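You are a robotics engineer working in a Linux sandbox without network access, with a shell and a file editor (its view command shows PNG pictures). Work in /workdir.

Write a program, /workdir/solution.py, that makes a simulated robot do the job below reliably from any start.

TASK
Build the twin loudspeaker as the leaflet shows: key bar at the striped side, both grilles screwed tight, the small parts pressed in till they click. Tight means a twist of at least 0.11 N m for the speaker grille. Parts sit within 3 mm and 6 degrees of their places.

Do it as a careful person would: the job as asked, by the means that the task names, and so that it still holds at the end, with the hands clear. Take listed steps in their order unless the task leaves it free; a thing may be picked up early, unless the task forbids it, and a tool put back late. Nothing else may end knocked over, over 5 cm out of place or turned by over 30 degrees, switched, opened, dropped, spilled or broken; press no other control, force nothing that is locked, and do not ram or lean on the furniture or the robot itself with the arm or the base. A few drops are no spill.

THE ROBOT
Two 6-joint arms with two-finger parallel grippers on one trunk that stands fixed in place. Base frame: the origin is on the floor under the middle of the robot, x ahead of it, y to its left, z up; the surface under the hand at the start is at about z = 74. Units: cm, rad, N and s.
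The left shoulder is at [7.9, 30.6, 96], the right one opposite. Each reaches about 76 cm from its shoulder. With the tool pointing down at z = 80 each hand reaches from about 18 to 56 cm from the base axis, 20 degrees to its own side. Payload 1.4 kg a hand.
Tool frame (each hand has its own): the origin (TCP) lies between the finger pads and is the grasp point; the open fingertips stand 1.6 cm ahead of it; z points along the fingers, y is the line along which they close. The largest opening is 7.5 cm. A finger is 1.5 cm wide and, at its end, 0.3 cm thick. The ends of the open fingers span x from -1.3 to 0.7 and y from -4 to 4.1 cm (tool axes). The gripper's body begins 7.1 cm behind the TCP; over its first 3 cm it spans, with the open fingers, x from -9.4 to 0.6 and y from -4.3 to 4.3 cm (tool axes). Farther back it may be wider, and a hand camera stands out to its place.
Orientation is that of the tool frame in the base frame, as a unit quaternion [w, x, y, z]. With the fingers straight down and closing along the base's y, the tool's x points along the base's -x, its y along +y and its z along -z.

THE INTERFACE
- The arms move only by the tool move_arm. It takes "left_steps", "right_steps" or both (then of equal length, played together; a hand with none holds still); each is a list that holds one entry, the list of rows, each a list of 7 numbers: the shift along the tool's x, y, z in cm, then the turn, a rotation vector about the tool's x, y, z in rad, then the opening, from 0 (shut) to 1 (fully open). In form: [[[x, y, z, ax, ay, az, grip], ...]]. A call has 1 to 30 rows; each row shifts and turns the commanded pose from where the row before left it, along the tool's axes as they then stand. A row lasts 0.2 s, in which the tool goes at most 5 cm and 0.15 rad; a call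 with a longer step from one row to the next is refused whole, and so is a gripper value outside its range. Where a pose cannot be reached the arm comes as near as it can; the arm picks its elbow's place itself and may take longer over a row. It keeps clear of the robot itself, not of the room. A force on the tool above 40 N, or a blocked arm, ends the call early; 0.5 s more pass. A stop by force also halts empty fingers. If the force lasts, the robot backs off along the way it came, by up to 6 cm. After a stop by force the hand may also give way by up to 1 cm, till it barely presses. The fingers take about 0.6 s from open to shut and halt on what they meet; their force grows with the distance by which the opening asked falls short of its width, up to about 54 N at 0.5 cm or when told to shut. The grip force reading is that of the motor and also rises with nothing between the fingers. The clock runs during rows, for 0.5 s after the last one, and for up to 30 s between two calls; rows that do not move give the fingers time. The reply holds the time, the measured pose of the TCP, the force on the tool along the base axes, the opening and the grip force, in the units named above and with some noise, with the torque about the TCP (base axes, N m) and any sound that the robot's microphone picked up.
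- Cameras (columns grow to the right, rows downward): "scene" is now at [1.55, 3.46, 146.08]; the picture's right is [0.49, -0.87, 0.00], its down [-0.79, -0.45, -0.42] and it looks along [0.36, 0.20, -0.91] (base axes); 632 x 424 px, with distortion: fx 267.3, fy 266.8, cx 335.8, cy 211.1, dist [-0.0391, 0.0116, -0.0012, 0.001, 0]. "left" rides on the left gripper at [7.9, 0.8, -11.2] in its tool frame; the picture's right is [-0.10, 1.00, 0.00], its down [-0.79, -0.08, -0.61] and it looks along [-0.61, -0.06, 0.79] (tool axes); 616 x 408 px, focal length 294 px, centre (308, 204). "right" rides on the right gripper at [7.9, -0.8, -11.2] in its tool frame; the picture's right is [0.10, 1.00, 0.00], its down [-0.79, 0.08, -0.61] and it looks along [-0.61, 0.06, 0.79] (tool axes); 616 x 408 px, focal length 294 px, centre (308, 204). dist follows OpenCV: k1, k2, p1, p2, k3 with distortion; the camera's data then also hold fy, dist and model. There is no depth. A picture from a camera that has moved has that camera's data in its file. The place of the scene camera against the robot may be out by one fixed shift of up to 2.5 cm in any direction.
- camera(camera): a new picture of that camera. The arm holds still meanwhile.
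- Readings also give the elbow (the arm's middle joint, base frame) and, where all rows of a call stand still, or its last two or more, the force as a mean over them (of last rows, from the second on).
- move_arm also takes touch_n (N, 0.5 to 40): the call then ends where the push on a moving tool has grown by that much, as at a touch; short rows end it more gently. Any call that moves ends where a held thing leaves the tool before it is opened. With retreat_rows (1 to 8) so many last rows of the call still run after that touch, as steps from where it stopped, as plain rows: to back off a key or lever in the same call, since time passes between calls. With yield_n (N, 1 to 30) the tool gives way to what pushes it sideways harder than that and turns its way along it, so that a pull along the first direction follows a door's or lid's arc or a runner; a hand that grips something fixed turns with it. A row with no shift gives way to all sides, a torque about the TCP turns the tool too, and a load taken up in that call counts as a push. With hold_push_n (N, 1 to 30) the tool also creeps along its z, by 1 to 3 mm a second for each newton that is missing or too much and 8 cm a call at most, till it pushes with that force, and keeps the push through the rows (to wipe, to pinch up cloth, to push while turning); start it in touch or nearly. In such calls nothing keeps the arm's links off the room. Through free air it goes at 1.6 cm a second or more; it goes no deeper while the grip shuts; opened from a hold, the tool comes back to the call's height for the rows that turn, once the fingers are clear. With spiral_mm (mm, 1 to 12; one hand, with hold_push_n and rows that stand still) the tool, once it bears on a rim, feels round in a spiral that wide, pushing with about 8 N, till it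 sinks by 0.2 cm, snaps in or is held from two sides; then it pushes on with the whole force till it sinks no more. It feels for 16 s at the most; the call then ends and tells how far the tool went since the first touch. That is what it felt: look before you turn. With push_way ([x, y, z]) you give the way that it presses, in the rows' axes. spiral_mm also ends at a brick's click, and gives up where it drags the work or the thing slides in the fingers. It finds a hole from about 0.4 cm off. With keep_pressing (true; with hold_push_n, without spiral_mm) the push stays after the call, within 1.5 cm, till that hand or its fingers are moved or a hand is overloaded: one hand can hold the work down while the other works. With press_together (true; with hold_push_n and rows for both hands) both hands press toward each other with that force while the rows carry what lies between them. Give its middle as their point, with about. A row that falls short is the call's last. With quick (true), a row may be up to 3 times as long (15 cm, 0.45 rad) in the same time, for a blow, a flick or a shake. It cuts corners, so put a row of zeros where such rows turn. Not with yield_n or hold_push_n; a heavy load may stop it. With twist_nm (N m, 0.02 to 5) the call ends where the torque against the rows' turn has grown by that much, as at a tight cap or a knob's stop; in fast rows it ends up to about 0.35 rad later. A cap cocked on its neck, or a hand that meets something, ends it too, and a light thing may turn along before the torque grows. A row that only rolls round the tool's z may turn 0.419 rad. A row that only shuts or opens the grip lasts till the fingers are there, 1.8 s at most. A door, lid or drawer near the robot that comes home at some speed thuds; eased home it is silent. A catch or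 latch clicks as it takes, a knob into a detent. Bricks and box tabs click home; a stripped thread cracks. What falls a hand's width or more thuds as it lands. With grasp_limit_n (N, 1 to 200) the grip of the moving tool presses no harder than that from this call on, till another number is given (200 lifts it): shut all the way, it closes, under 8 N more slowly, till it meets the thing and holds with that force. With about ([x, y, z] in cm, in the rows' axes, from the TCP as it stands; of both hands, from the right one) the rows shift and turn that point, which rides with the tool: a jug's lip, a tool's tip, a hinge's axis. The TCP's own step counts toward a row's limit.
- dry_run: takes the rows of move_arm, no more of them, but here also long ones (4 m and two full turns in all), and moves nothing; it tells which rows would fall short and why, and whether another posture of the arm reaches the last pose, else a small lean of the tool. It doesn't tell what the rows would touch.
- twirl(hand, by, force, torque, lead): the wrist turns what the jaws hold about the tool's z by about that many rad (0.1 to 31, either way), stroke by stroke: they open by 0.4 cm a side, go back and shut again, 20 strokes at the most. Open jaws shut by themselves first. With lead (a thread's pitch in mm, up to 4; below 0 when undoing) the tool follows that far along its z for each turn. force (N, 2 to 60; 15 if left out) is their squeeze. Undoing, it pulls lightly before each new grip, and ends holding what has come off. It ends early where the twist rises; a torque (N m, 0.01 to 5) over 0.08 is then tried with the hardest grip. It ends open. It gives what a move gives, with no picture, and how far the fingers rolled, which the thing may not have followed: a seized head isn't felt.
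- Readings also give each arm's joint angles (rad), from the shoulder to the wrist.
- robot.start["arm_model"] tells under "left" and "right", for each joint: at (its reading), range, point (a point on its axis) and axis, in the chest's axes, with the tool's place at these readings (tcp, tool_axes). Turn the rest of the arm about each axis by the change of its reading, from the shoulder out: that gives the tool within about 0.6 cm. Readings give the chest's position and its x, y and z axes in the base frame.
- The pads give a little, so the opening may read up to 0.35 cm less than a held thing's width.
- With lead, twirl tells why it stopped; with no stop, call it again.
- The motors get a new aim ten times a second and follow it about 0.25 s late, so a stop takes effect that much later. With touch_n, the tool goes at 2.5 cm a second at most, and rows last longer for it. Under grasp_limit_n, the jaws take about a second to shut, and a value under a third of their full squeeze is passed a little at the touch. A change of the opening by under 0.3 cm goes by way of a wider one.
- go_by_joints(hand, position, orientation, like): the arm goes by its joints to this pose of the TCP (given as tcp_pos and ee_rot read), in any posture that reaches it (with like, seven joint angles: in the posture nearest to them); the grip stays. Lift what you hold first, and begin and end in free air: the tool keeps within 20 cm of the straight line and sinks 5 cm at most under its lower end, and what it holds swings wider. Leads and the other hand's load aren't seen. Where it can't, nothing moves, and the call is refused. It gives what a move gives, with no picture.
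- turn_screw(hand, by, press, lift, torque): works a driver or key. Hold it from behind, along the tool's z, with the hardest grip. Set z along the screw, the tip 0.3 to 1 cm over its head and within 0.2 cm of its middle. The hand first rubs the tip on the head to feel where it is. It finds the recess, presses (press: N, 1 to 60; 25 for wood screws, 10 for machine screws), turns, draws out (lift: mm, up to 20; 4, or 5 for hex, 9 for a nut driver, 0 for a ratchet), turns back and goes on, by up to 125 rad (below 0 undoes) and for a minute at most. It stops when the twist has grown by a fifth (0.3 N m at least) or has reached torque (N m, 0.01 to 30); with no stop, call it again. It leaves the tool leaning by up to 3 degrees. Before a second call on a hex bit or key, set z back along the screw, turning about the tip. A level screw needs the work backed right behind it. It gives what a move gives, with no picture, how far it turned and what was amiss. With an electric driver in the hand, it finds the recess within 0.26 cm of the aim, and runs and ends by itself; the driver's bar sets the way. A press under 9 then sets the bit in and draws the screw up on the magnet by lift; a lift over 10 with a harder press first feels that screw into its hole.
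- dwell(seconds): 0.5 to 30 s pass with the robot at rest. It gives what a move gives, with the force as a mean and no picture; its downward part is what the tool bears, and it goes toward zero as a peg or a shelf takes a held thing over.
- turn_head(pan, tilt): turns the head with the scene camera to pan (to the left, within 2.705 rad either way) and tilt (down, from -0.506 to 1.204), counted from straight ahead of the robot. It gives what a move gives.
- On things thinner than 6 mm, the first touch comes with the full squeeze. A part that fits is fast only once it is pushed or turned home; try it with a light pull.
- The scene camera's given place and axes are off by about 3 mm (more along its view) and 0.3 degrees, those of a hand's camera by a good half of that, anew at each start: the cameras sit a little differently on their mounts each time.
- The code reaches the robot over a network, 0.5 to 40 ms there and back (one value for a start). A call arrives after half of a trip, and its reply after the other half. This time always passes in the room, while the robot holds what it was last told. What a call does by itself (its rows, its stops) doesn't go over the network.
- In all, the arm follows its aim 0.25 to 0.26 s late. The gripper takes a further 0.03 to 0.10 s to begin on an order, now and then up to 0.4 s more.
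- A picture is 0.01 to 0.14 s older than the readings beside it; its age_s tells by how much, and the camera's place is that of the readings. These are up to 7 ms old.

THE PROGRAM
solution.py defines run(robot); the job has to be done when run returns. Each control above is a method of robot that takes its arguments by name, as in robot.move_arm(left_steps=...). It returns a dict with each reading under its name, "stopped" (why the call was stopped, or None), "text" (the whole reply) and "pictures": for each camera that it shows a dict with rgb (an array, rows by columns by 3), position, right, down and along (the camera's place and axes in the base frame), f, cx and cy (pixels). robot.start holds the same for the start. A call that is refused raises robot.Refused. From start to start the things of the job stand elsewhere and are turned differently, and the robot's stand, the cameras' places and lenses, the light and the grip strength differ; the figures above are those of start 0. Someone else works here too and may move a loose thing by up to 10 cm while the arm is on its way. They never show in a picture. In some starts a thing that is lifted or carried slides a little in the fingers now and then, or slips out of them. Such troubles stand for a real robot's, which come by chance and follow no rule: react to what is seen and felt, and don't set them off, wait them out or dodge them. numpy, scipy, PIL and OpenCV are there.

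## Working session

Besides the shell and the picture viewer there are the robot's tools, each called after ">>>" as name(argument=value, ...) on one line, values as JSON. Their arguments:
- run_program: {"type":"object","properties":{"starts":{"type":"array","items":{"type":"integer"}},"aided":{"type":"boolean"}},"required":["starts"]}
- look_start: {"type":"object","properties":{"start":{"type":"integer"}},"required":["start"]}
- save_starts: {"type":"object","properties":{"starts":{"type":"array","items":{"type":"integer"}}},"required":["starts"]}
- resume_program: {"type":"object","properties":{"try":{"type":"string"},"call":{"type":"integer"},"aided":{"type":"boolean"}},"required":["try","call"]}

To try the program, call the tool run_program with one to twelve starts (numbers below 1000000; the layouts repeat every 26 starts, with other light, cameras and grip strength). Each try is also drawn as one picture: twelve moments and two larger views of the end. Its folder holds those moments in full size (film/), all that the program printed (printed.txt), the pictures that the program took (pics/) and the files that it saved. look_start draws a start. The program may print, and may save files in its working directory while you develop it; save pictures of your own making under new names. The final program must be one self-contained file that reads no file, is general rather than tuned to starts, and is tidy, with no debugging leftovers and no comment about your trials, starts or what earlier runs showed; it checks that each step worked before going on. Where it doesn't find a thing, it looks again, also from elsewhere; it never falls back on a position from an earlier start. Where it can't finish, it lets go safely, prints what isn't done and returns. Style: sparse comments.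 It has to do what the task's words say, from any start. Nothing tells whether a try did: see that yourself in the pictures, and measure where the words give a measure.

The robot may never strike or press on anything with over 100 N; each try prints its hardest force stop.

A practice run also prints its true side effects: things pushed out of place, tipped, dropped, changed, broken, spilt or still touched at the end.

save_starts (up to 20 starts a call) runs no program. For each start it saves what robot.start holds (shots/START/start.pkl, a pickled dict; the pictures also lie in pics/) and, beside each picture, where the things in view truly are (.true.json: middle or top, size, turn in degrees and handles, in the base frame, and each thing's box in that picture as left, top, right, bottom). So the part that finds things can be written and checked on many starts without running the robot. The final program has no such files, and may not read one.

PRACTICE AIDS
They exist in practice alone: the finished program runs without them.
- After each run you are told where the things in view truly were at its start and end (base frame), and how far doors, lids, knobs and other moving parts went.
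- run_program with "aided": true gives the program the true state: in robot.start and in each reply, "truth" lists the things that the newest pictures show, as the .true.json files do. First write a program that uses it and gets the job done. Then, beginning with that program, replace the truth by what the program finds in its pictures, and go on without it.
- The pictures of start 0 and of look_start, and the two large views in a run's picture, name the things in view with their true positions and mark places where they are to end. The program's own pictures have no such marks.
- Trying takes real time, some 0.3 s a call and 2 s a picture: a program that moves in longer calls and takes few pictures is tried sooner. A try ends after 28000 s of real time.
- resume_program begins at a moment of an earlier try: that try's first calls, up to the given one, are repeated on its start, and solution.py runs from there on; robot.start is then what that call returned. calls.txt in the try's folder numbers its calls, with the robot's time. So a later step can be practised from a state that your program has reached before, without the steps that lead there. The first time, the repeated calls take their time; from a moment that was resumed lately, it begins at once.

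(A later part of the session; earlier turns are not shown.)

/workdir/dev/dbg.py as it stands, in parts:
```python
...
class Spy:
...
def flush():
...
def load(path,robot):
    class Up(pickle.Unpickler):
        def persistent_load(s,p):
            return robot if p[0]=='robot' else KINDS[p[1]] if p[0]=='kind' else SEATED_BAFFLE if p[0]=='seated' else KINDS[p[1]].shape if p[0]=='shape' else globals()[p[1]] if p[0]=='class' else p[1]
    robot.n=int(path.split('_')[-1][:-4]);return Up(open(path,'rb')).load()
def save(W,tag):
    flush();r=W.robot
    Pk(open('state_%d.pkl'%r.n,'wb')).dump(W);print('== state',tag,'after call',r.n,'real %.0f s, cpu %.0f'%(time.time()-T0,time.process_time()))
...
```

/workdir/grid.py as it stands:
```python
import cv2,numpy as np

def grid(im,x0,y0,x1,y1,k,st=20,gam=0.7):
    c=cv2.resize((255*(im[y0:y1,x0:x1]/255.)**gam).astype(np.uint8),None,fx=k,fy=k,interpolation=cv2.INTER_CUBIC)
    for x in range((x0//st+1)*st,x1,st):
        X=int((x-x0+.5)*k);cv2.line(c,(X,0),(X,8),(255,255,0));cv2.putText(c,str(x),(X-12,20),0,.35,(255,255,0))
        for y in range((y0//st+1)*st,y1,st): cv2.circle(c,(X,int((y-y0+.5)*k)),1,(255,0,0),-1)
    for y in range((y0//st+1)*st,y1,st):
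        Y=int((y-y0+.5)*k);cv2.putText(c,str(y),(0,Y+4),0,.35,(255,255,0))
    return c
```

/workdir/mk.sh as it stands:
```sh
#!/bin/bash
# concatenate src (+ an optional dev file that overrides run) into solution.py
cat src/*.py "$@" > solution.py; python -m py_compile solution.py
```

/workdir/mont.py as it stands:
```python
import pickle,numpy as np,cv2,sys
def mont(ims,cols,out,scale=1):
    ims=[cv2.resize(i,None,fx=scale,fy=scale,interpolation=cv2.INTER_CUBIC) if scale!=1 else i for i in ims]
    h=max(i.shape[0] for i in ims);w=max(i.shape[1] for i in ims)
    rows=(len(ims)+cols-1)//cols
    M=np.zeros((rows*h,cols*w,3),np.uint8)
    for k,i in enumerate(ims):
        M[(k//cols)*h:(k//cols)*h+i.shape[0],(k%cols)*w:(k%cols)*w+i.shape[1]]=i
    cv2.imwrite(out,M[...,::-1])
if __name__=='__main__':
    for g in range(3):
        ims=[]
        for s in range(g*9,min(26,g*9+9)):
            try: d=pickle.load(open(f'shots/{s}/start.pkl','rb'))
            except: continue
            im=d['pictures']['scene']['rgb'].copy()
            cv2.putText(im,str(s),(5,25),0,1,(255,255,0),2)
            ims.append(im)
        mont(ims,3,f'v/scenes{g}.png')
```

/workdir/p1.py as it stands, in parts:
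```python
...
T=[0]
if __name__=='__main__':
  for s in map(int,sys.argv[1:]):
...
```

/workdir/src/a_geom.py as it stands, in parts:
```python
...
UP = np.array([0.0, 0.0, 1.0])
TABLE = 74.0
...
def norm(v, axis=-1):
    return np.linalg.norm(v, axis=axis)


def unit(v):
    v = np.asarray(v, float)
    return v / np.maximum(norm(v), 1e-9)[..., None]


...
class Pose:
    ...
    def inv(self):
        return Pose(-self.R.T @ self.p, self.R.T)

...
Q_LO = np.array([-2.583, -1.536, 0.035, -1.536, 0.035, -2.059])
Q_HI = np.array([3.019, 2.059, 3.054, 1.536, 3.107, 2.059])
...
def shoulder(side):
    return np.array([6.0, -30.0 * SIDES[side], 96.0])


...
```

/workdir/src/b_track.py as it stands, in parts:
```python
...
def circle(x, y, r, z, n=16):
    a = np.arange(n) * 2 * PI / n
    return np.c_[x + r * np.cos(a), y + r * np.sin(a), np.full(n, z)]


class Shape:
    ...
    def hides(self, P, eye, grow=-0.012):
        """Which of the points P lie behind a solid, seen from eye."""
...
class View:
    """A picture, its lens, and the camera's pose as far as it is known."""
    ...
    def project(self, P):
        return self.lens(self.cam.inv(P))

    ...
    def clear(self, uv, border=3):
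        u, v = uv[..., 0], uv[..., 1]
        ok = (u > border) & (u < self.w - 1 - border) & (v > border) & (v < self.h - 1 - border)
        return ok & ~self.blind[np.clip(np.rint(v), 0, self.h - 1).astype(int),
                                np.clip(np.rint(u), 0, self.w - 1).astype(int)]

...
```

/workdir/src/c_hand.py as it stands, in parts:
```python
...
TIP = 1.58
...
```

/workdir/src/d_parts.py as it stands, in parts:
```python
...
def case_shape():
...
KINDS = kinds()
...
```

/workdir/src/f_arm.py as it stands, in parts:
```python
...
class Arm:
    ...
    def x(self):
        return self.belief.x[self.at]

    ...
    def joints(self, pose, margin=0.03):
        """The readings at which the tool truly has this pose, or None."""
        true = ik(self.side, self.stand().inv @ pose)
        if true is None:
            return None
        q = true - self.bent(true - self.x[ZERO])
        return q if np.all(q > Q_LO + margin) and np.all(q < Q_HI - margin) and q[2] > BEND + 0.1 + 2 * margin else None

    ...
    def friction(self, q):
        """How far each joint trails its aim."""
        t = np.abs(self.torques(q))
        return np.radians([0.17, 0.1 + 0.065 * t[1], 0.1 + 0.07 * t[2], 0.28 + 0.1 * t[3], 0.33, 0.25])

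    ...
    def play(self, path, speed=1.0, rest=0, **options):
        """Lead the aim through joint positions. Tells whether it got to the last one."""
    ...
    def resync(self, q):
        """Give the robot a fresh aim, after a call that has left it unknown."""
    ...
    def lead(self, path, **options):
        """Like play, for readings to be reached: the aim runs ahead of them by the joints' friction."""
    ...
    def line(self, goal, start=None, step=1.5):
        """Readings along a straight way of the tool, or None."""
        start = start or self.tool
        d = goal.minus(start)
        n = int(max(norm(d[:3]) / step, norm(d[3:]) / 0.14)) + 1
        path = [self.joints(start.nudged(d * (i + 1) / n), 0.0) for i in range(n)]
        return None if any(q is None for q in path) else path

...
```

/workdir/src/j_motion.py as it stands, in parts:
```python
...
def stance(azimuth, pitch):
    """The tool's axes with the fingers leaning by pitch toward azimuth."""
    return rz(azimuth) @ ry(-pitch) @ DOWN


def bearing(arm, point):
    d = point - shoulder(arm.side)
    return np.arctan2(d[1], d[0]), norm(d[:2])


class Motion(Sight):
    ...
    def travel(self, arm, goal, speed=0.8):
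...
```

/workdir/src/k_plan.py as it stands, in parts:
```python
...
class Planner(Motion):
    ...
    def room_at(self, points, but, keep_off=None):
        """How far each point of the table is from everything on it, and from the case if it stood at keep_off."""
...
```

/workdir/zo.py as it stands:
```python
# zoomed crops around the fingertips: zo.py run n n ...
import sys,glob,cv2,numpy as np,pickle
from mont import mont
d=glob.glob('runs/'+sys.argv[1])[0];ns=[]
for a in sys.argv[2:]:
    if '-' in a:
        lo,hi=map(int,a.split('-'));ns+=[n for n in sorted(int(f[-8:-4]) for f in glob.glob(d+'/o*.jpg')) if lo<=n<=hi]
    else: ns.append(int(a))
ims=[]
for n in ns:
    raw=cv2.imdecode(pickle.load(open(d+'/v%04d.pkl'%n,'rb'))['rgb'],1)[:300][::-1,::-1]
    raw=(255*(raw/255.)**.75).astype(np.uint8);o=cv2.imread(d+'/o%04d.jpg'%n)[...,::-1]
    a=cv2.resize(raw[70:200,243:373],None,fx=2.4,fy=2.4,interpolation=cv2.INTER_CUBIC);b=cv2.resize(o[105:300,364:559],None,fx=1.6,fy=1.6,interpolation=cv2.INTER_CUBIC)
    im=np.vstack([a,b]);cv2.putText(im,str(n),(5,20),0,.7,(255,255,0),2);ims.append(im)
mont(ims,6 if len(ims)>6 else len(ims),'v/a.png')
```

```bash
cd /workdir; head -c 9000 runs/019_start2/printed.txt; cat runs/019_start2/calls.txt | sed -n 195,222p | cut -c1-200
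```

```text
shift amplifier at 45.8, 48.0 left pitch 10 [43.91 50.26 74.  ] tilt 0
  grip miss [ 1.22 -0.3   0.46]
  width 2.13 of 2.2 21.4
   held match 0.60 of 189 3 [-0.36 -0.    1.96] [ -0.23   0.22 -60.5 ]
  set down [-1.13 -0.49  0.07] [ 0.04 -0.2   0.15]
fit amplifier at 43.7, 49.8 left pitch 10 cost 0.4 short 0.0
  grip miss [0.09 0.22 0.58]
  width 2.16 of 2.2 20.8
   host match 0.75 of 266 1   held match 0.56 of 214 1 [0.73 0.01 1.91] [ 0.2  -0.13  0.78]
   host match 0.74 of 250 1   held match 0.56 of 214 1 [0.74 0.01 1.89] [0.25 0.39 1.19]
  miss [0.26 0.12 9.63] [0.27 0.39 0.32] 211
   lowered [ 2.08 -0.93  6.54] [-0.04 -0.12  0.08] 212
  #213 move_arm the left tool went since the first touch: [0.03, 0.0, -0.07]
   pushed [ 2.89 -1.68  3.91] [-2.28 -3.22 -0.47] 213
   host match 0.71 of 241 38   held match 0.48 of 214 8 [0.73 0.01 1.88] [-2.36 -3.36  0.38]
   seen [ 3.92 -1.85  6.68] [-2.31 -3.39 -0.47] 214
  #215 move_arm left hand out of reach, approached as far as the arm can: row 1 (row 1: the arm can't take that pose from this posture; short by 0.0 cm and 0.087 rad)
   after match 0.66 of 262 match 0.54 of 229
   left [-0.44  1.41  4.21] [-3.23  2.63 -2.16] 217
== state amplifier after call 217 real 96 s, cpu 4
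fit radio at 45.2, -34.6 right pitch 18 cost 1.0 short 0.0
  grip miss [-0.36 -0.06  0.1 ]
  width 2.1 of 2.24 21.7
   host match 0.12 of 178 5   held match 0.67 of 123 0 [0.79 0.01 2.44] [-3.24  2.97 -1.16]
   host match 0.11 of 160 0   held match 0.63 of 123 0 [0.79 0.   2.43] [-3.89  2.4  -1.2 ]
  miss [-0.47 -0.32 10.5 ] [-0.66 -0.25  0.15] 235
   host match 0.12 of 165 0   held match 0.64 of 123 0 [0.79 0.   2.42] [-4.44  2.58 -1.36]
  miss [ 0.48  1.09 13.04] [-1.2  -0.07 -0.01] 244
   host match 0.11 of 159 3   held match 0.62 of 123 0 [0.79 0.   2.42] [-5.43  3.69 -1.51]
  miss [-1.36  0.3   7.96] [-2.19  1.05 -0.17] 253
   lowered [-1.04 -0.22  0.67] [-0.21  0.3   0.12] 262
  #263 move_arm the right tool went since the first touch: [-0.01, 0.23, -0.38] | heard: snap | stopped in row 5 (right hand): it sank and bears again, or is held from two sides; the commanded pose is now the measured one
   pushed [-0.81  5.09 -4.7 ] [ 4.25 -0.72  0.94] 263
   host match 0.09 of 129 8   held match 0.65 of 120 1 [0.8 0.  2.4] [ 1.02  2.23 -0.31]
   seen [-1.22  4.99 -4.72] [ 4.27 -0.45  0.92] 264
   after match 0.13 of 164 match 0.84 of 136
   left [-1.13  2.68 -2.5 ] [ 1.77 -3.92 -4.07] 267
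== state radio after call 267 real 163 s, cpu 6
fit baffle at 34.5, 30.1 left pitch 10 cost 1.6 short 0.0
  grip miss [0.99 0.89 0.47]
  #299 move_arm stops so far: 1, the hardest at 40 N | stopped in row 1 (left hand): the force on the tool passed its limit at 40 N (the readings are from after the stop); the commanded pose is now the measured one
  width 1.56 of 2.4 0.0
  #300 move_arm stops so far: 1, the hardest at 40 N
  #301 move_arm stops so far: 1, the hardest at 40 N
LOST baffle at 34.5, 30.0
  #302 move_arm stops so far: 1, the hardest at 40 N
[baffle at 35.6, 30.1]
fit baffle at 35.6, 30.1 left pitch 10 cost 1.4 short 0.0
  #304 move_arm stops so far: 1, the hardest at 40 N
LOST baffle at 35.6, 30.1
  #306 move_arm stops so far: 1, the hardest at 40 N
[baffle at 34.5, 30.0]
fit baffle at 34.5, 30.0 left pitch 10 cost 1.4 short 0.0
  #308 move_arm stops so far: 1, the hardest at 40 N
LOST baffle at 35.6, 30.1
  #310 move_arm stops so far: 1, the hardest at 40 N
[baffle at 34.5, 30.0]
== state baffle after call 311 real 234 s, cpu 17
fit rivet at 56.0, 20.4 left pitch 10 cost 0.3 short 0.3
  #312 move_arm stops so far: 1, the hardest at 40 N
  #314 move_arm stops so far: 1, the hardest at 40 N
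  #315 move_arm stops so far: 1, the hardest at 40 N
  #316 move_arm stops so far: 1, the hardest at 40 N
  #317 move_arm stops so far: 1, the hardest at 40 N
  #318 move_arm stops so far: 1, the hardest at 40 N
  #319 move_arm stops so far: 1, the hardest at 40 N
  #320 move_arm stops so far: 1, the hardest at 40 N
  #321 move_arm stops so far: 1, the hardest at 40 N
  #322 move_arm stops so far: 1, the hardest at 40 N
  #324 move_arm stops so far: 1, the hardest at 40 N
  #325 move_arm stops so far: 1, the hardest at 40 N
  #326 move_arm stops so far: 1, the hardest at 40 N
  #327 move_arm stops so far: 1, the hardest at 40 N
  #328 move_arm stops so far: 1, the hardest at 40 N
  #329 move_arm stops so far: 1, the hardest at 40 N
  #330 move_arm stops so far: 1, the hardest at 40 N
  #331 move_arm stops so far: 1, the hardest at 40 N
  #333 move_arm stops so far: 1, the hardest at 40 N
  #334 move_arm stops so far: 1, the hardest at 40 N
  #335 move_arm stops so far: 1, the hardest at 40 N
  #336 move_arm stops so far: 1, the hardest at 40 N
  #337 move_arm stops so far: 1, the hardest at 40 N
  #338 move_arm stops so far: 1, the hardest at 40 N
  #339 move_arm stops so far: 1, the hardest at 40 N
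  #340 move_arm stops so far: 1, the hardest at 40 N
  grip miss [-31.36   0.73  -6.31]
  #341 move_arm stops so far: 1, the hardest at 40 N
  width 0.01 of 1.4 0.1
  #342 move_arm stops so far: 1, the hardest at 40 N
  #343 move_arm stops so far: 1, the hardest at 40 N
LOST rivet at 56.1, 20.4
  #344 move_arm stops so far: 1, the hardest at 40 N
[rivet at 30.1, -3.8, rivet at 43.3, -18.3, rivet at 39.2, -15.2, rivet at 56.0, 20.4]
fit rivet at 56.0, 20.4 left pitch 10 cost 0.3 short 0.3
  #346 move_arm stops so far: 1, the hardest at 40 N
  #348 move_arm stops so far: 1, the hardest at 40 N
  #349 move_arm stops so far: 1, the hardest at 40 N
  #350 move_arm stops so far: 1, the hardest at 40 N
  #351 move_arm stops so far: 1, the hardest at 40 N
  #352 move_arm stops so far: 1, the hardest at 40 N
  #353 move_arm stops so far: 1, the hardest at 40 N
  #354 move_arm stops so far: 1, the hardest at 40 N
  #355 move_arm stops so far: 1, the hardest at 40 N
  #356 move_arm stops so far: 1, the hardest at 40 N
  #358 move_arm stops so far: 1, the hardest at 40 N
  #359 move_arm stops so far: 1, the hardest at 40 N
  #360 move_arm stops so far: 1, the hardest at 40 N
  #361 move_arm stops so far: 1, the hardest at 40 N
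  #362 move_arm stops so far: 1, the hardest at 40 N
  #363 move_arm stops so far: 1, the hardest at 40 N
  #364 move_arm stops so far: 1, the hardest at 40 N
  #365 move_arm stops so far: 1, the hardest at 40 N
  #367 move_arm stops so far: 1, the hardest at 40 N
  #368 move_arm stops so far: 1, the hardest at 40 N
  #369 move_arm stops so far: 1, the hardest at 40 N
  #370 move_arm stops so far: 1, the hardest at 40 N
  #371 move_arm stops so far: 1, the hardest at 40 N
  #372 move_arm stops so far: 1, the hardest at 40 N
  #373 move_arm stops so far: 1, the hardest at 40 N
  #374 move_arm stops so far: 1, the hardest at 40 N
  grip miss [-13.88  -1.24 -30.91]
  #375 move_arm stops so far: 1, the hardest at 40 N
  width 0.0 of 1.4 0.0
  #376 move_arm stops so far: 1, the hardest at 40 N
  #377 move_arm stops so far: 1, the hardest at 40 N
LOST rivet at 56.1, 20.4
  #378 move_arm stops so far: 1, the hardest at 40 N
  #380 move_arm stops so far: 1, the hardest at 40 N
[rivet at 30.1, -3.8, rivet at 43.3, -18.3, rivet at 39.2, -15.2, rivet at 55.9, 20.5]
fit rivet at 55.9, 20.5 left pitch 10 cost 0.3 short 0.3
  #382 move_arm stops so far: 1, the hardest at 40 N
  #384 move_arm stops so far: 1, the hardest at 40 N
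  #385 move_arm stops so far: 1, the hardest at 40 N
  #386 move_arm stops so far: 1, the hardest at 40 N
  #387 move_arm stops so far: 1, the hardest at 40 N
  #388 move_arm stops so far: 1, the hardest at 40 N
  #389 move_arm stops so far: 1, the hardest at 40 N
  #390 move_arm stops so far: 1, the hardest at 40 N
  #391 move_arm stops so far: 1, the hardest at 40 N
  #392 move_arm stops so far: 1, the hardest at 40 N
  #394 move_arm stops so far: 1, the hardest at 40 N
  #395 move_arm stops so far: 1, the hardest at 40 N
  #396 move_arm stops so far: 1, the hardest at 40 N
  #397 move_arm stops so far: 1, the hardest at 40 N
  #398 move_arm stops so far: 1, the hardest at 40 N
  #399 move_arm stops so far: 1, the hardest at 40 N
  #400 move_arm stops so far: 1, the hardest at 40 N
  #401 move_arm stops so far: 1, the hardest at 40 N
  #403 move_arm stops so far: 1, the hardest at 40 N
  #404 move_arm stops so far: 1, the hardest at 40 N
  #405 move_arm stops so far: 1, the hardest at 40 N
  #406 move_arm stops so far: 1, the hardest at 40 N
  #407 move_arm stops so far: 1, the hardest at 40 N
  #408 move_arm stops so far: 1, the hardest at 40 N
  #409 move_arm stops so far: 1, the hardest at 40 N
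  #410 move_arm stops so far: 1, the hardest at 40 N
  grip miss [-22.11   2.14  -7.99]
  #411 move_arm stops so far: 1, the hardest at 40 N
  width 0.0 of 1.4 0.0
  #412 move_arm stops so far: 1, the hardest at 40 N
  #413 move_arm stops so far: 1, the hardest at 40 N
LOST rivet at 56.1, 20.4
  #414 move_arm stops so far: 1, the hardest at 40 N
[rivet at 30.1, -3.8, rivet at 43.3, -18.3, rivet at 39.2, -15.2, rivet at 55.9, 195 286.6 s move_arm
196 287.3 s move_arm
197 287.3 s camera
198 290.3 s move_arm
199 291.5 s move_arm
200 295.7 s move_arm
201 295.7 s camera
202 296.6 s move_arm
203 297.4 s move_arm
204 298.1 s move_arm
205 298.8 s move_arm
206 299.6 s move_arm
207 300.3 s move_arm
208 301.0 s move_arm
209 301.7 s move_arm
210 302.5 s move_arm
211 302.5 s camera
212 304.0 s move_arm
213 321.1 s move_arm
214 321.1 s camera
215 322.6 s move_arm
216 324.0 s move_arm
217 324.0 s camera
218 330.6 s move_arm
219 334.4 s move_arm
220 334.4 s camera
221 335.5 s move_arm
222 336.2 s move_arm
```

```bash
cd /workdir; python zo.py 019_start2 195-217
```

```text
(no output)
```

View /workdir/v/a.png

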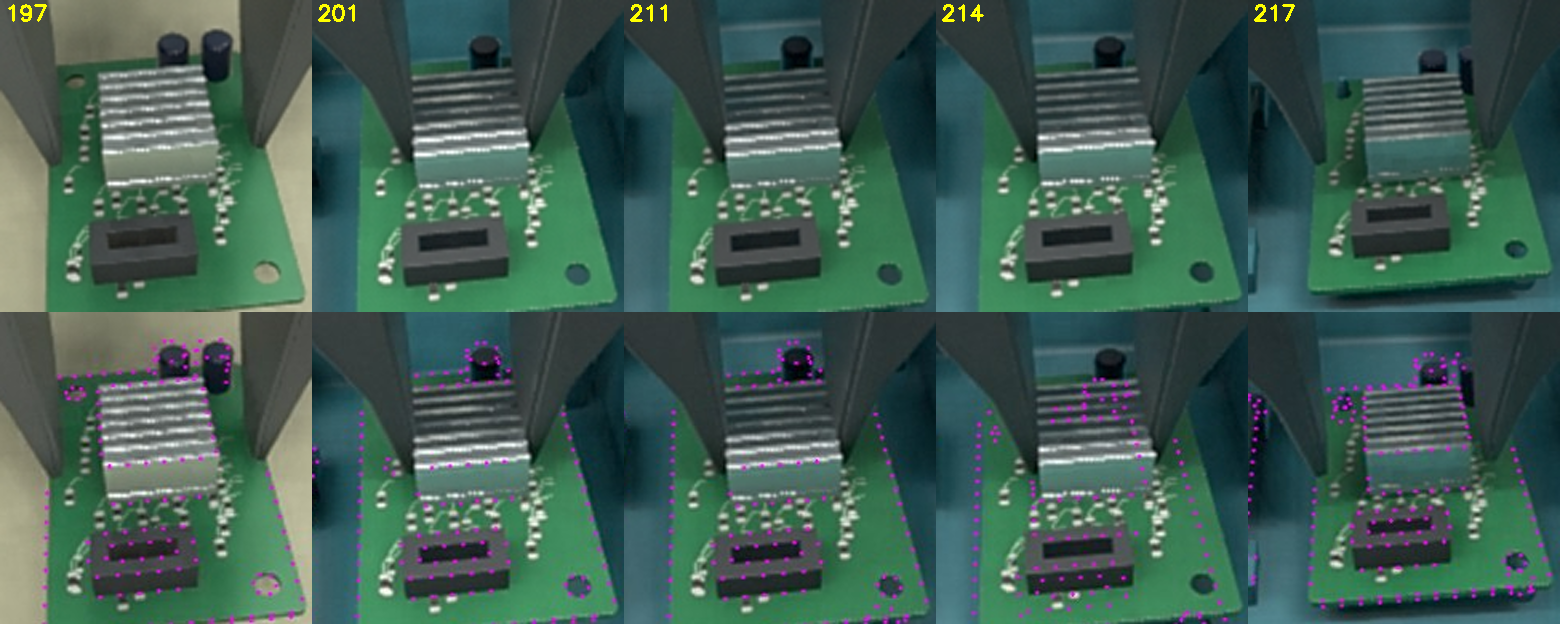

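```bash
cd /workdir; cat > pin.py <<'E'
from lib import *
import os
def loadv(f):
    d=pickle.load(open(f,'rb'));rgb=cv2.imdecode(d['rgb'],1)
    p,R=d['cam'];pic=dict(rgb=rgb,f=d['f'][0],fy=d['f'][1],cx=d['c'][0]+.5,cy=d['c'][1]+.5,position=p,right=R[:,0],down=R[:,1],along=R[:,2])
    if d['dist'] is not None: pic['dist']=d['dist']
    v=View(pic);v.blind=np.unpackbits(d['blind'])[:v.h*v.w].reshape(v.h,v.w)>0
    v.things=[(n,Pose(p,R),s,f_,h) for n,p,R,s,f_,h in d['things']];v.side=d['side']
    return v
if __name__=='__main__':
  ims=[];c=[]
  for f in sorted(glob.glob('runs/01[678]_start*/v*.pkl')):
    d=pickle.load(open(f,'rb'))
    cs=[t for t in d['things'] if t[0]=='case' and t[3]]
    if not cs: continue
    case=Pose(cs[0][1],cs[0][2]);eye=case.inv(d['cam'][0])
    for a,b in ((1,1),(-1,-1),(1,-1),(-1,1)):
        P=np.array([4.8+a*2.7,-1.4+b*1.7,1.0])
        if not case_shape.__call__ : pass
        if KINDS['case'].shape.hides(P[None],eye)[0]: continue
        e=eye-P
        c.append((norm(e)/max(np.hypot(e[0],e[1])/norm(e),.1),f,a,b,case,P))
  c.sort(key=lambda x:x[0]);cnt={}
  for s,f,a,b,case,P in c:
    if cnt.get((a,b),0)>=(9 if a==b else 3): continue
    v=loadv(f);uv=v.project(case(P))
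    if not v.clear(uv,25): continue
    cnt[(a,b)]=cnt.get((a,b),0)+1
    k=7;h=18
    # image with up = case z
    Q=case(P);r=unit(np.cross(UP,v.cam.p-Q));xs=np.arange(-1.2,1.2,1/100);zs=np.arange(2.6,-.2,-1/100)
    X,Z=np.meshgrid(xs,zs);W=Q+X[...,None]*r+(Z[...,None]-1.0)*UP
    im=cv2.remap((255*(np.clip(v.rgb*1.8,0,255)/255.)**.8).astype(np.uint8),v.project(W).astype(np.float32),None,cv2.INTER_CUBIC)
    for z in np.arange(0,2.6,.5):
        y=int((2.6-z)*100);cv2.line(im,(0,y),(20,y),(255,255,0),1);cv2.circle(im,(120,y),1,(255,0,0),-1);cv2.putText(im,'%.1f'%z,(22,y+4),0,.35,(255,255,0),1)
    e=v.cam.p-Q
    cv2.putText(im,'%d,%d %s el%.0f'%(a,b,f[5:8]+f[-8:-4],np.degrees(np.arcsin(e[2]/norm(e)))),(60,14),0,.42,(255,255,0),1);ims.append(im)
    if len(ims)>=24: break
  mont(ims,6,'v/a.png')
E
python pin.py
```

```text
(no output)
```

View /workdir/v/a.png

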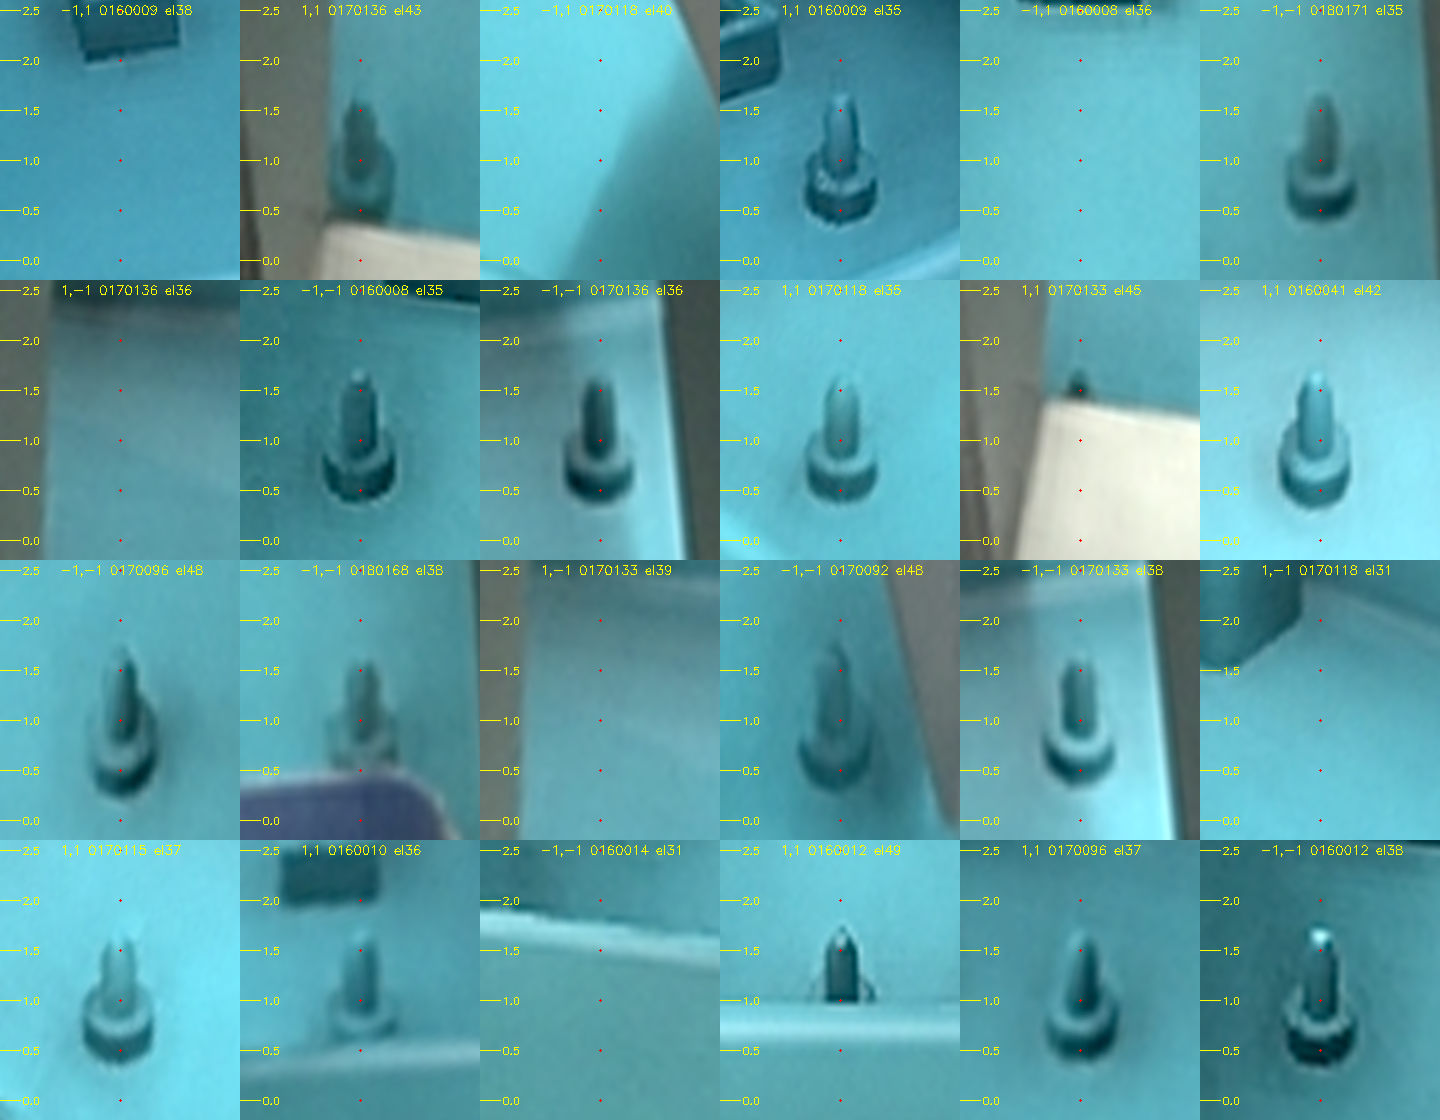

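```bash
cd /workdir; cat dev/t_servo.py; ls runs/015_start2 runs/015_start4 runs/013_start2 | grep -v '^[ov]0' | head -40; cat k1.py | head -60; python - <<'E'
from lib import *
exec(open('dev/dbg.py').read())
class R: start={};Refused=Exception
W=load('/workdir/runs/019_start2/state_217.pkl',Spy(R()))
a=W.arms[0];print(a.side,np.degrees(a.q),np.degrees(a.aim-a.q),np.degrees(a.bias),np.degrees(a.friction(a.q)),a.force);print(np.degrees(Q_LO),np.degrees(Q_HI))
print(a.reply)
E
```

```text
import pickle
np.set_printoptions(precision=2,suppress=True,linewidth=170)
def run(robot):
    B=Belief();rng=np.random.default_rng(0)
    for side in SIDES:
        a=Arm(robot,side,B);print(a.find_fingers(a.view(robot.start['pictures'][side])),a.x[MOUNT])
        s=SIDES[side]
        a.lead([a.joints(Pose([25,-50*s,100],rz(-s)@DOWN))])
    for side in ('right',):
      for r,pitch in ((38,0),(50,.3),(69,.9)):
        R=rz(-.6)@ry(-pitch)@DOWN;p=np.array([6+r*np.cos(.6),-30-r*np.sin(.6),84])
        a.lead([a.joints(Pose(p,R))])
        for k in range(8):
            g=Pose(p+np.r_[rng.normal(0,.3,2),0],R)
            a.lead(a.line(g.shifted(UP*2)));a.lead(a.line(g))
            errs=[(a.tool.p-g.p)*10]
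            for i in range(8):
                ok=a.settle(g,np.array([.05,.05,.08]),1,turn=.02);errs.append((a.tool.p-g.p)*10)
                if ok: break
            print(r,len(errs)-1,errs[0],np.array([norm(e[:2]) for e in errs]),errs[-1],np.degrees(g.minus(a.tool)[3:]))
        print(np.degrees(a.bias),np.degrees(a.aim-a.q))
runs/013_start2:
calls.txt
film
film.png
out.pkl
pics
printed.txt
solution.py

runs/015_start2:
aims.pkl
calls.txt
film
film.png
pics
printed.txt
solution.py

runs/015_start4:
aims.pkl
calls.txt
film
film.png
pics
printed.txt
solution.py
from lib import *
for s in (2,4):
    A=pickle.load(open(f'runs/015_start{s}/aims.pkl','rb'))
    for side in SIDES:
        B=[a for a in A if a[1]==side and a[2]]
        D=np.array([a[3]-a[4] for a in B]);T=np.array([jacobian(side,a[4]).T@np.r_[a[6]/100,a[7]] for a in B])
        print(s,side,len(B),'bias',np.degrees(B[-1][5]))
        for j in range(6):
            X=np.c_[D[:,j],np.ones(len(B))];c=np.linalg.lstsq(X,T[:,j],rcond=None)[0]
            print('  j',j+1,'K %.1f off %.2f'%tuple(c),'res %.3f of %.3f'%((T[:,j]-X@c).std(),T[:,j].std()),'lag deg %.2f +- %.2f'%(np.degrees(D[:,j].mean()),np.degrees(D[:,j].std())))
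left [ 30.39  35.32 104.25  21.45  91.86  31.13] [-0.14  0.55 -8.47  7.97  0.04  0.  ] [-0.11 -0.11 -0.08  0.06  0.02  0.03] [0.17 0.71 0.42 0.33 0.33 0.25] [ 2.5 -1.4 -2.3]
[-147.99  -88.01    2.01  -88.01    2.01 -117.97] [172.98 117.97 174.98  88.01 178.02 117.97]
{'stopped': None, 'text': "clock: 324.0\nleft_tcp_pos: [41.36, 7.26, 78.78]\nleft_ee_rot: [0.15, -0.01, 0.986, -0.07]\nleft_force: [2.5, -1.4, -2.3]\nleft_ft_torque: [-0.02, -0.02, -0.01]\nleft_gripper_width: 3.27\nleft_gripper_force: 0.1\nleft_joint angles: [0.531, 0.616, 0.0, 1.819, 0.375, 1.604, 0.543]\nleft_elbow: [20.97, 21.26, 117.57]\nright_tcp_pos: [7.58, -53.61, 108.19]\nright_ee_rot: [0.13, 0.673, 0.719, -0.118]\nright_force: [0.9, -0.2, 0.4]\nright_ft_torque: [-0.06, 0.04, -0.02]\nright_gripper_width: 7.49\nright_gripper_force: 0.1\nright_joint angles: [-1.508, -0.209, 0.0, 1.593, 1.403, 1.564, -0.002]\nright_elbow: [5.66, -26.72, 121.65]\nleft joints allow a turn about the tool's z of: [2.618, -1.396]\nchest position: [-0.01, 0.01, 96.01]\nchest axes: [[1.0, 0.0, 0.0], [0.0, 1.0, 0.0], [0.0, 0.0, 1.0]]\nhead pan, tilt: [0.002, 1.002]", 'clock': 324.0, 'left_tcp_pos': [41.36, 7.26, 78.78], 'left_ee_rot': [0.15, -0.01, 0.986, -0.07], 'left_force': [2.5, -1.4, -2.3], 'left_ft_torque': [-0.02, -0.02, -0.01], 'left_gripper_width': 3.27, 'left_gripper_force': 0.1, 'left_joint angles': [0.531, 0.616, 0.0, 1.819, 0.375, 1.604, 0.543], 'left_elbow': [20.97, 21.26, 117.57], 'right_tcp_pos': [7.58, -53.61, 108.19], 'right_ee_rot': [0.13, 0.673, 0.719, -0.118], 'right_force': [0.9, -0.2, 0.4], 'right_ft_torque': [-0.06, 0.04, -0.02], 'right_gripper_width': 7.49, 'right_gripper_force': 0.1, 'right_joint angles': [-1.508, -0.209, 0.0, 1.593, 1.403, 1.564, -0.002], 'right_elbow': [5.66, -26.72, 121.65], "left joints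 allow a turn about the tool's z of": [2.618, -1.396], 'chest position': [-0.01, 0.01, 96.01], 'chest axes': [[1.0, 0.0, 0.0], [0.0, 1.0, 0.0], [0.0, 0.0, 1.0]], 'head pan, tilt': [0.002, 1.002]}
```

```bash
cd /workdir; python k1.py
```

```text
2 left 14 bias [ 0.01  0.13  0.39 -0.1  -0.1   0.26]
  j 1 K -71.7 off -0.20 res 0.368 of 0.473 lag deg -0.08 +- 0.24
  j 2 K 51.1 off -0.10 res 0.901 of 1.035 lag deg 0.45 +- 0.57
  j 3 K -131.0 off 1.73 res 1.635 of 2.038 lag deg 0.43 +- 0.53
  j 4 K 64.5 off 0.73 res 1.436 of 1.521 lag deg -0.03 +- 0.44
  j 5 K 2.4 off 0.02 res 0.148 of 0.149 lag deg -0.21 +- 0.45
  j 6 K -20.0 off 0.03 res 0.137 of 0.194 lag deg 0.11 +- 0.39
2 right 18 bias [-0.06  0.33 -0.56  0.18 -0.11 -0.14]
  j 1 K -30.5 off 0.08 res 0.309 of 0.323 lag deg -0.05 +- 0.18
  j 2 K 40.1 off 0.13 res 0.565 of 0.817 lag deg 0.35 +- 0.84
  j 3 K -81.5 off 0.06 res 1.600 of 1.974 lag deg -0.45 +- 0.81
  j 4 K 32.4 off 0.58 res 1.682 of 1.707 lag deg 0.11 +- 0.52
  j 5 K 5.7 off -0.03 res 0.120 of 0.124 lag deg -0.08 +- 0.32
  j 6 K -12.1 off 0.02 res 0.124 of 0.142 lag deg -0.14 +- 0.33
4 left 22 bias [ 0.01 -0.17 -0.09 -0.01  0.06 -0.1 ]
  j 1 K -53.7 off 0.03 res 0.355 of 0.413 lag deg 0.04 +- 0.22
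  j 2 K 31.3 off 0.31 res 0.843 of 0.942 lag deg -0.09 +- 0.77
  j 3 K -49.5 off 0.36 res 1.967 of 2.077 lag deg 0.03 +- 0.77
  j 4 K -78.4 off 0.24 res 1.491 of 1.662 lag deg -0.05 +- 0.54
  j 5 K 9.1 off 0.00 res 0.122 of 0.128 lag deg 0.03 +- 0.24
  j 6 K -14.9 off -0.04 res 0.168 of 0.192 lag deg 0.03 +- 0.36
4 right 32 bias [ 0.02  0.15 -0.6   0.4  -0.02  0.03]
  j 1 K -28.8 off 0.08 res 0.286 of 0.310 lag deg -0.02 +- 0.24
  j 2 K 38.2 off 0.12 res 1.054 of 1.192 lag deg 0.14 +- 0.83
  j 3 K -90.2 off -0.64 res 1.856 of 2.287 lag deg -0.52 +- 0.85
  j 4 K 76.2 off -0.29 res 1.757 of 1.890 lag deg 0.31 +- 0.52
  j 5 K -4.2 off -0.04 res 0.132 of 0.134 lag deg -0.01 +- 0.32
  j 6 K -9.2 off 0.04 res 0.147 of 0.157 lag deg 0.09 +- 0.34
```

```bash
cd /workdir; cat > dev/t4.py <<'E'
def run(robot):
    robot=Spy(robot);W=load('/workdir/runs/018_start2/state_174.pkl',robot)
    LOG=[];rng=np.random.default_rng(1)
    def go(a,aim,tag,n=1,rest=0):
        q0,a0=a.q.copy(),a.aim.copy()
        ok=a.play([a0+(aim-a0)*(i+1)/n for i in range(n)],rest=rest)
        LOG.append(dict(side=a.side,tag=tag,n=n,a0=a0,q0=q0,a=a.aim.copy(),q=a.q.copy(),f=a.force.copy(),t=np.array(a.reply[a.side+'_ft_torque']),ok=ok))
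    try:
        grid=np.stack(np.meshgrid(np.arange(24,58,2.0),np.arange(-56,57,2.0)),-1).reshape(-1,2)
        room=W.room_at(grid,None)
        for a in W.arms:
            a.grip=0.0
            for r,pitch in ((36,.0),(48,.25)):
                far=norm(grid-shoulder(a.side)[:2]);k=np.argmax(np.minimum(room,9)-abs(far-r));p=np.r_[grid[k],TABLE];print(a.side,p,room[k])
                R=stance(bearing(a,p)[0]+(.5 if pitch else 0),pitch)
                def at(h): return Pose(p+h*UP-R@[0,0,TIP],R)
                W.travel(a,at(9))
                for rep in range(3):
                    a.lead(a.line(at(8)));a.lead(a.line(at(6)),speed=.3)
                    v=a.joints(at(5))-a.joints(at(6))
                    for n in (1,1,3,3): go(a,a.aim+v*.2,'down',n)
                    for i in range(7):
                        s=rng.choice([-1,0,1],6);st=np.radians(rng.uniform(0,.3,6))
                        go(a,np.where(s==0,a.aim,a.q+a.bias+s*(a.friction(a.q)+st)),'jog',(1,3,5)[rep])
                    go(a,a.aim,'still',1,4)
                a.lead(a.line(at(2)));a.lead(a.line(at(.4)),speed=.3)
                v=a.joints(at(0))-a.joints(at(1));a0=a.aim.copy()
                for h in (.3,.6,1,1.5,2,2.5,3,3.5,4,3,2,1): go(a,a0+v*h,'press',3,2)
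                go(a,a0+v*2.5,'press',3,2);a1=a.aim.copy()
                for j,d in ((0,.012),(4,.03),(5,.03)):
                    for m in (1,-1,0): go(a,a1+np.eye(6)[j]*d*m,'side',3,2)
                go(a,a0,'press',3,2);a.lead(a.line(at(5)))
                q=a.joints(at(6));a.resync(q);print('resync',np.degrees(q-a.q),a.reply['clock'])
                for d in (1,-1): go(a,q+d*np.radians(1.5),'sync',3)
                save(W,'x')
    except Exception: traceback.print_exc()
    pickle.dump(LOG,open('log.pkl','wb'));flush()
E
./mk.sh dev/dbg.py dev/t4.py
```

```text
(no output)
```

>>> resume_program(try="018_start2", call=174)

```text
start 2: the program ran to its end; ended at 621 s after 289 calls; force stops 0; side effects: none; picture: runs/020_start2/film.png
truly, at the start (base frame, cm): speaker case middle [53.0, 5.0, 76.5], turned -90.0 degrees; battery pack middle [49.7, 24.8, 74.9], turned 36.0 degrees; amplifier board middle [41.2, 11.5, 74.7], turned 88.0 degrees; damping pad middle [49.3, 33.1, 75.0], turned -110.0 degrees; damping pad middle [35.6, 50.0, 75.0], turned 114.0 degrees; baffle plate middle [36.3, 29.5, 74.7], turned -88.0 degrees; speaker driver middle [32.8, -38.4, 75.5], turned 23.0 degrees; speaker driver middle [40.9, -0.9, 75.5], turned 115.0 degrees; radio module middle [45.7, -35.0, 74.7], turned -166.0 degrees; push rivet middle [57.1, 19.6, 75.0], turned 84.0 degrees; push rivet middle [39.9, -15.6, 75.0], turned -84.0 degrees; push rivet middle [34.4, 9.7, 75.0], turned -67.0 degrees; push rivet middle [44.0, -18.9, 75.0], turned 152.0 degrees; speaker grille middle [40.8, -26.9, 74.6], turned -134.0 degrees; speaker grille middle [45.0, -52.5, 74.6], turned -105.0 degrees; tweeter middle [61.1, -34.0, 75.1], turned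 28.0 degrees
truly, at the end (base frame, cm): speaker case middle [37.4, 9.3, 76.5], turned 0.0 degrees; battery pack middle [32.6, 8.0, 75.5], turned 0.0 degrees; amplifier board middle [47.5, 47.3, 74.7], turned -156.0 degrees; damping pad middle [42.5, 13.2, 75.6], turned 180.0 degrees; damping pad middle [32.5, 13.1, 75.6], turned 0.0 degrees; baffle plate middle [36.3, 29.5, 74.7], turned -88.0 degrees; speaker driver middle [32.8, -38.4, 75.5], turned 23.0 degrees; speaker driver middle [40.9, -0.9, 75.5], turned 115.0 degrees; radio module middle [45.7, -35.0, 74.7], turned -166.0 degrees; push rivet middle [39.9, -15.6, 75.0], turned -84.0 degrees; push rivet middle [31.0, -4.2, 75.0], turned -85.0 degrees; push rivet middle [44.0, -18.9, 75.0], turned 152.0 degrees; speaker grille middle [40.8, -26.9, 74.6], turned -134.0 degrees; speaker grille middle [45.0, -52.5, 74.6], turned -105.0 degrees; tweeter middle [61.1, -34.0, 75.1], turned 28.0 degrees; bass tube middle [64.6, -44.7, 75.7], turned 121.0 degrees
left [34. 54. 74.] 8.933658437918002
resync [ 0.1  -0.6  -0.69  0.49  0.13 -0.05] 345.3
== state x after call 246 real 52 s, cpu 1
left [54. 32. 74.] 10.331387719333726
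resync [ 0.03 -0.73 -0.18  0.19 -0.06  0.12] 434.4
== state x after call 318 real 103 s, cpu 1
right [ 34. -52.  74.] 7.708604515959512
resync [-0.02 -0.63 -0.54  0.34  0.11  0.12] 529.4
== state x after call 391 real 158 s, cpu 2
right [ 52. -42.  74.] 8.411114056450682
resync [ 0.08 -0.87 -0.6   0.44  0.16  0.05] 618.8
== state x after call 463 real 211 s, cpu 2
```

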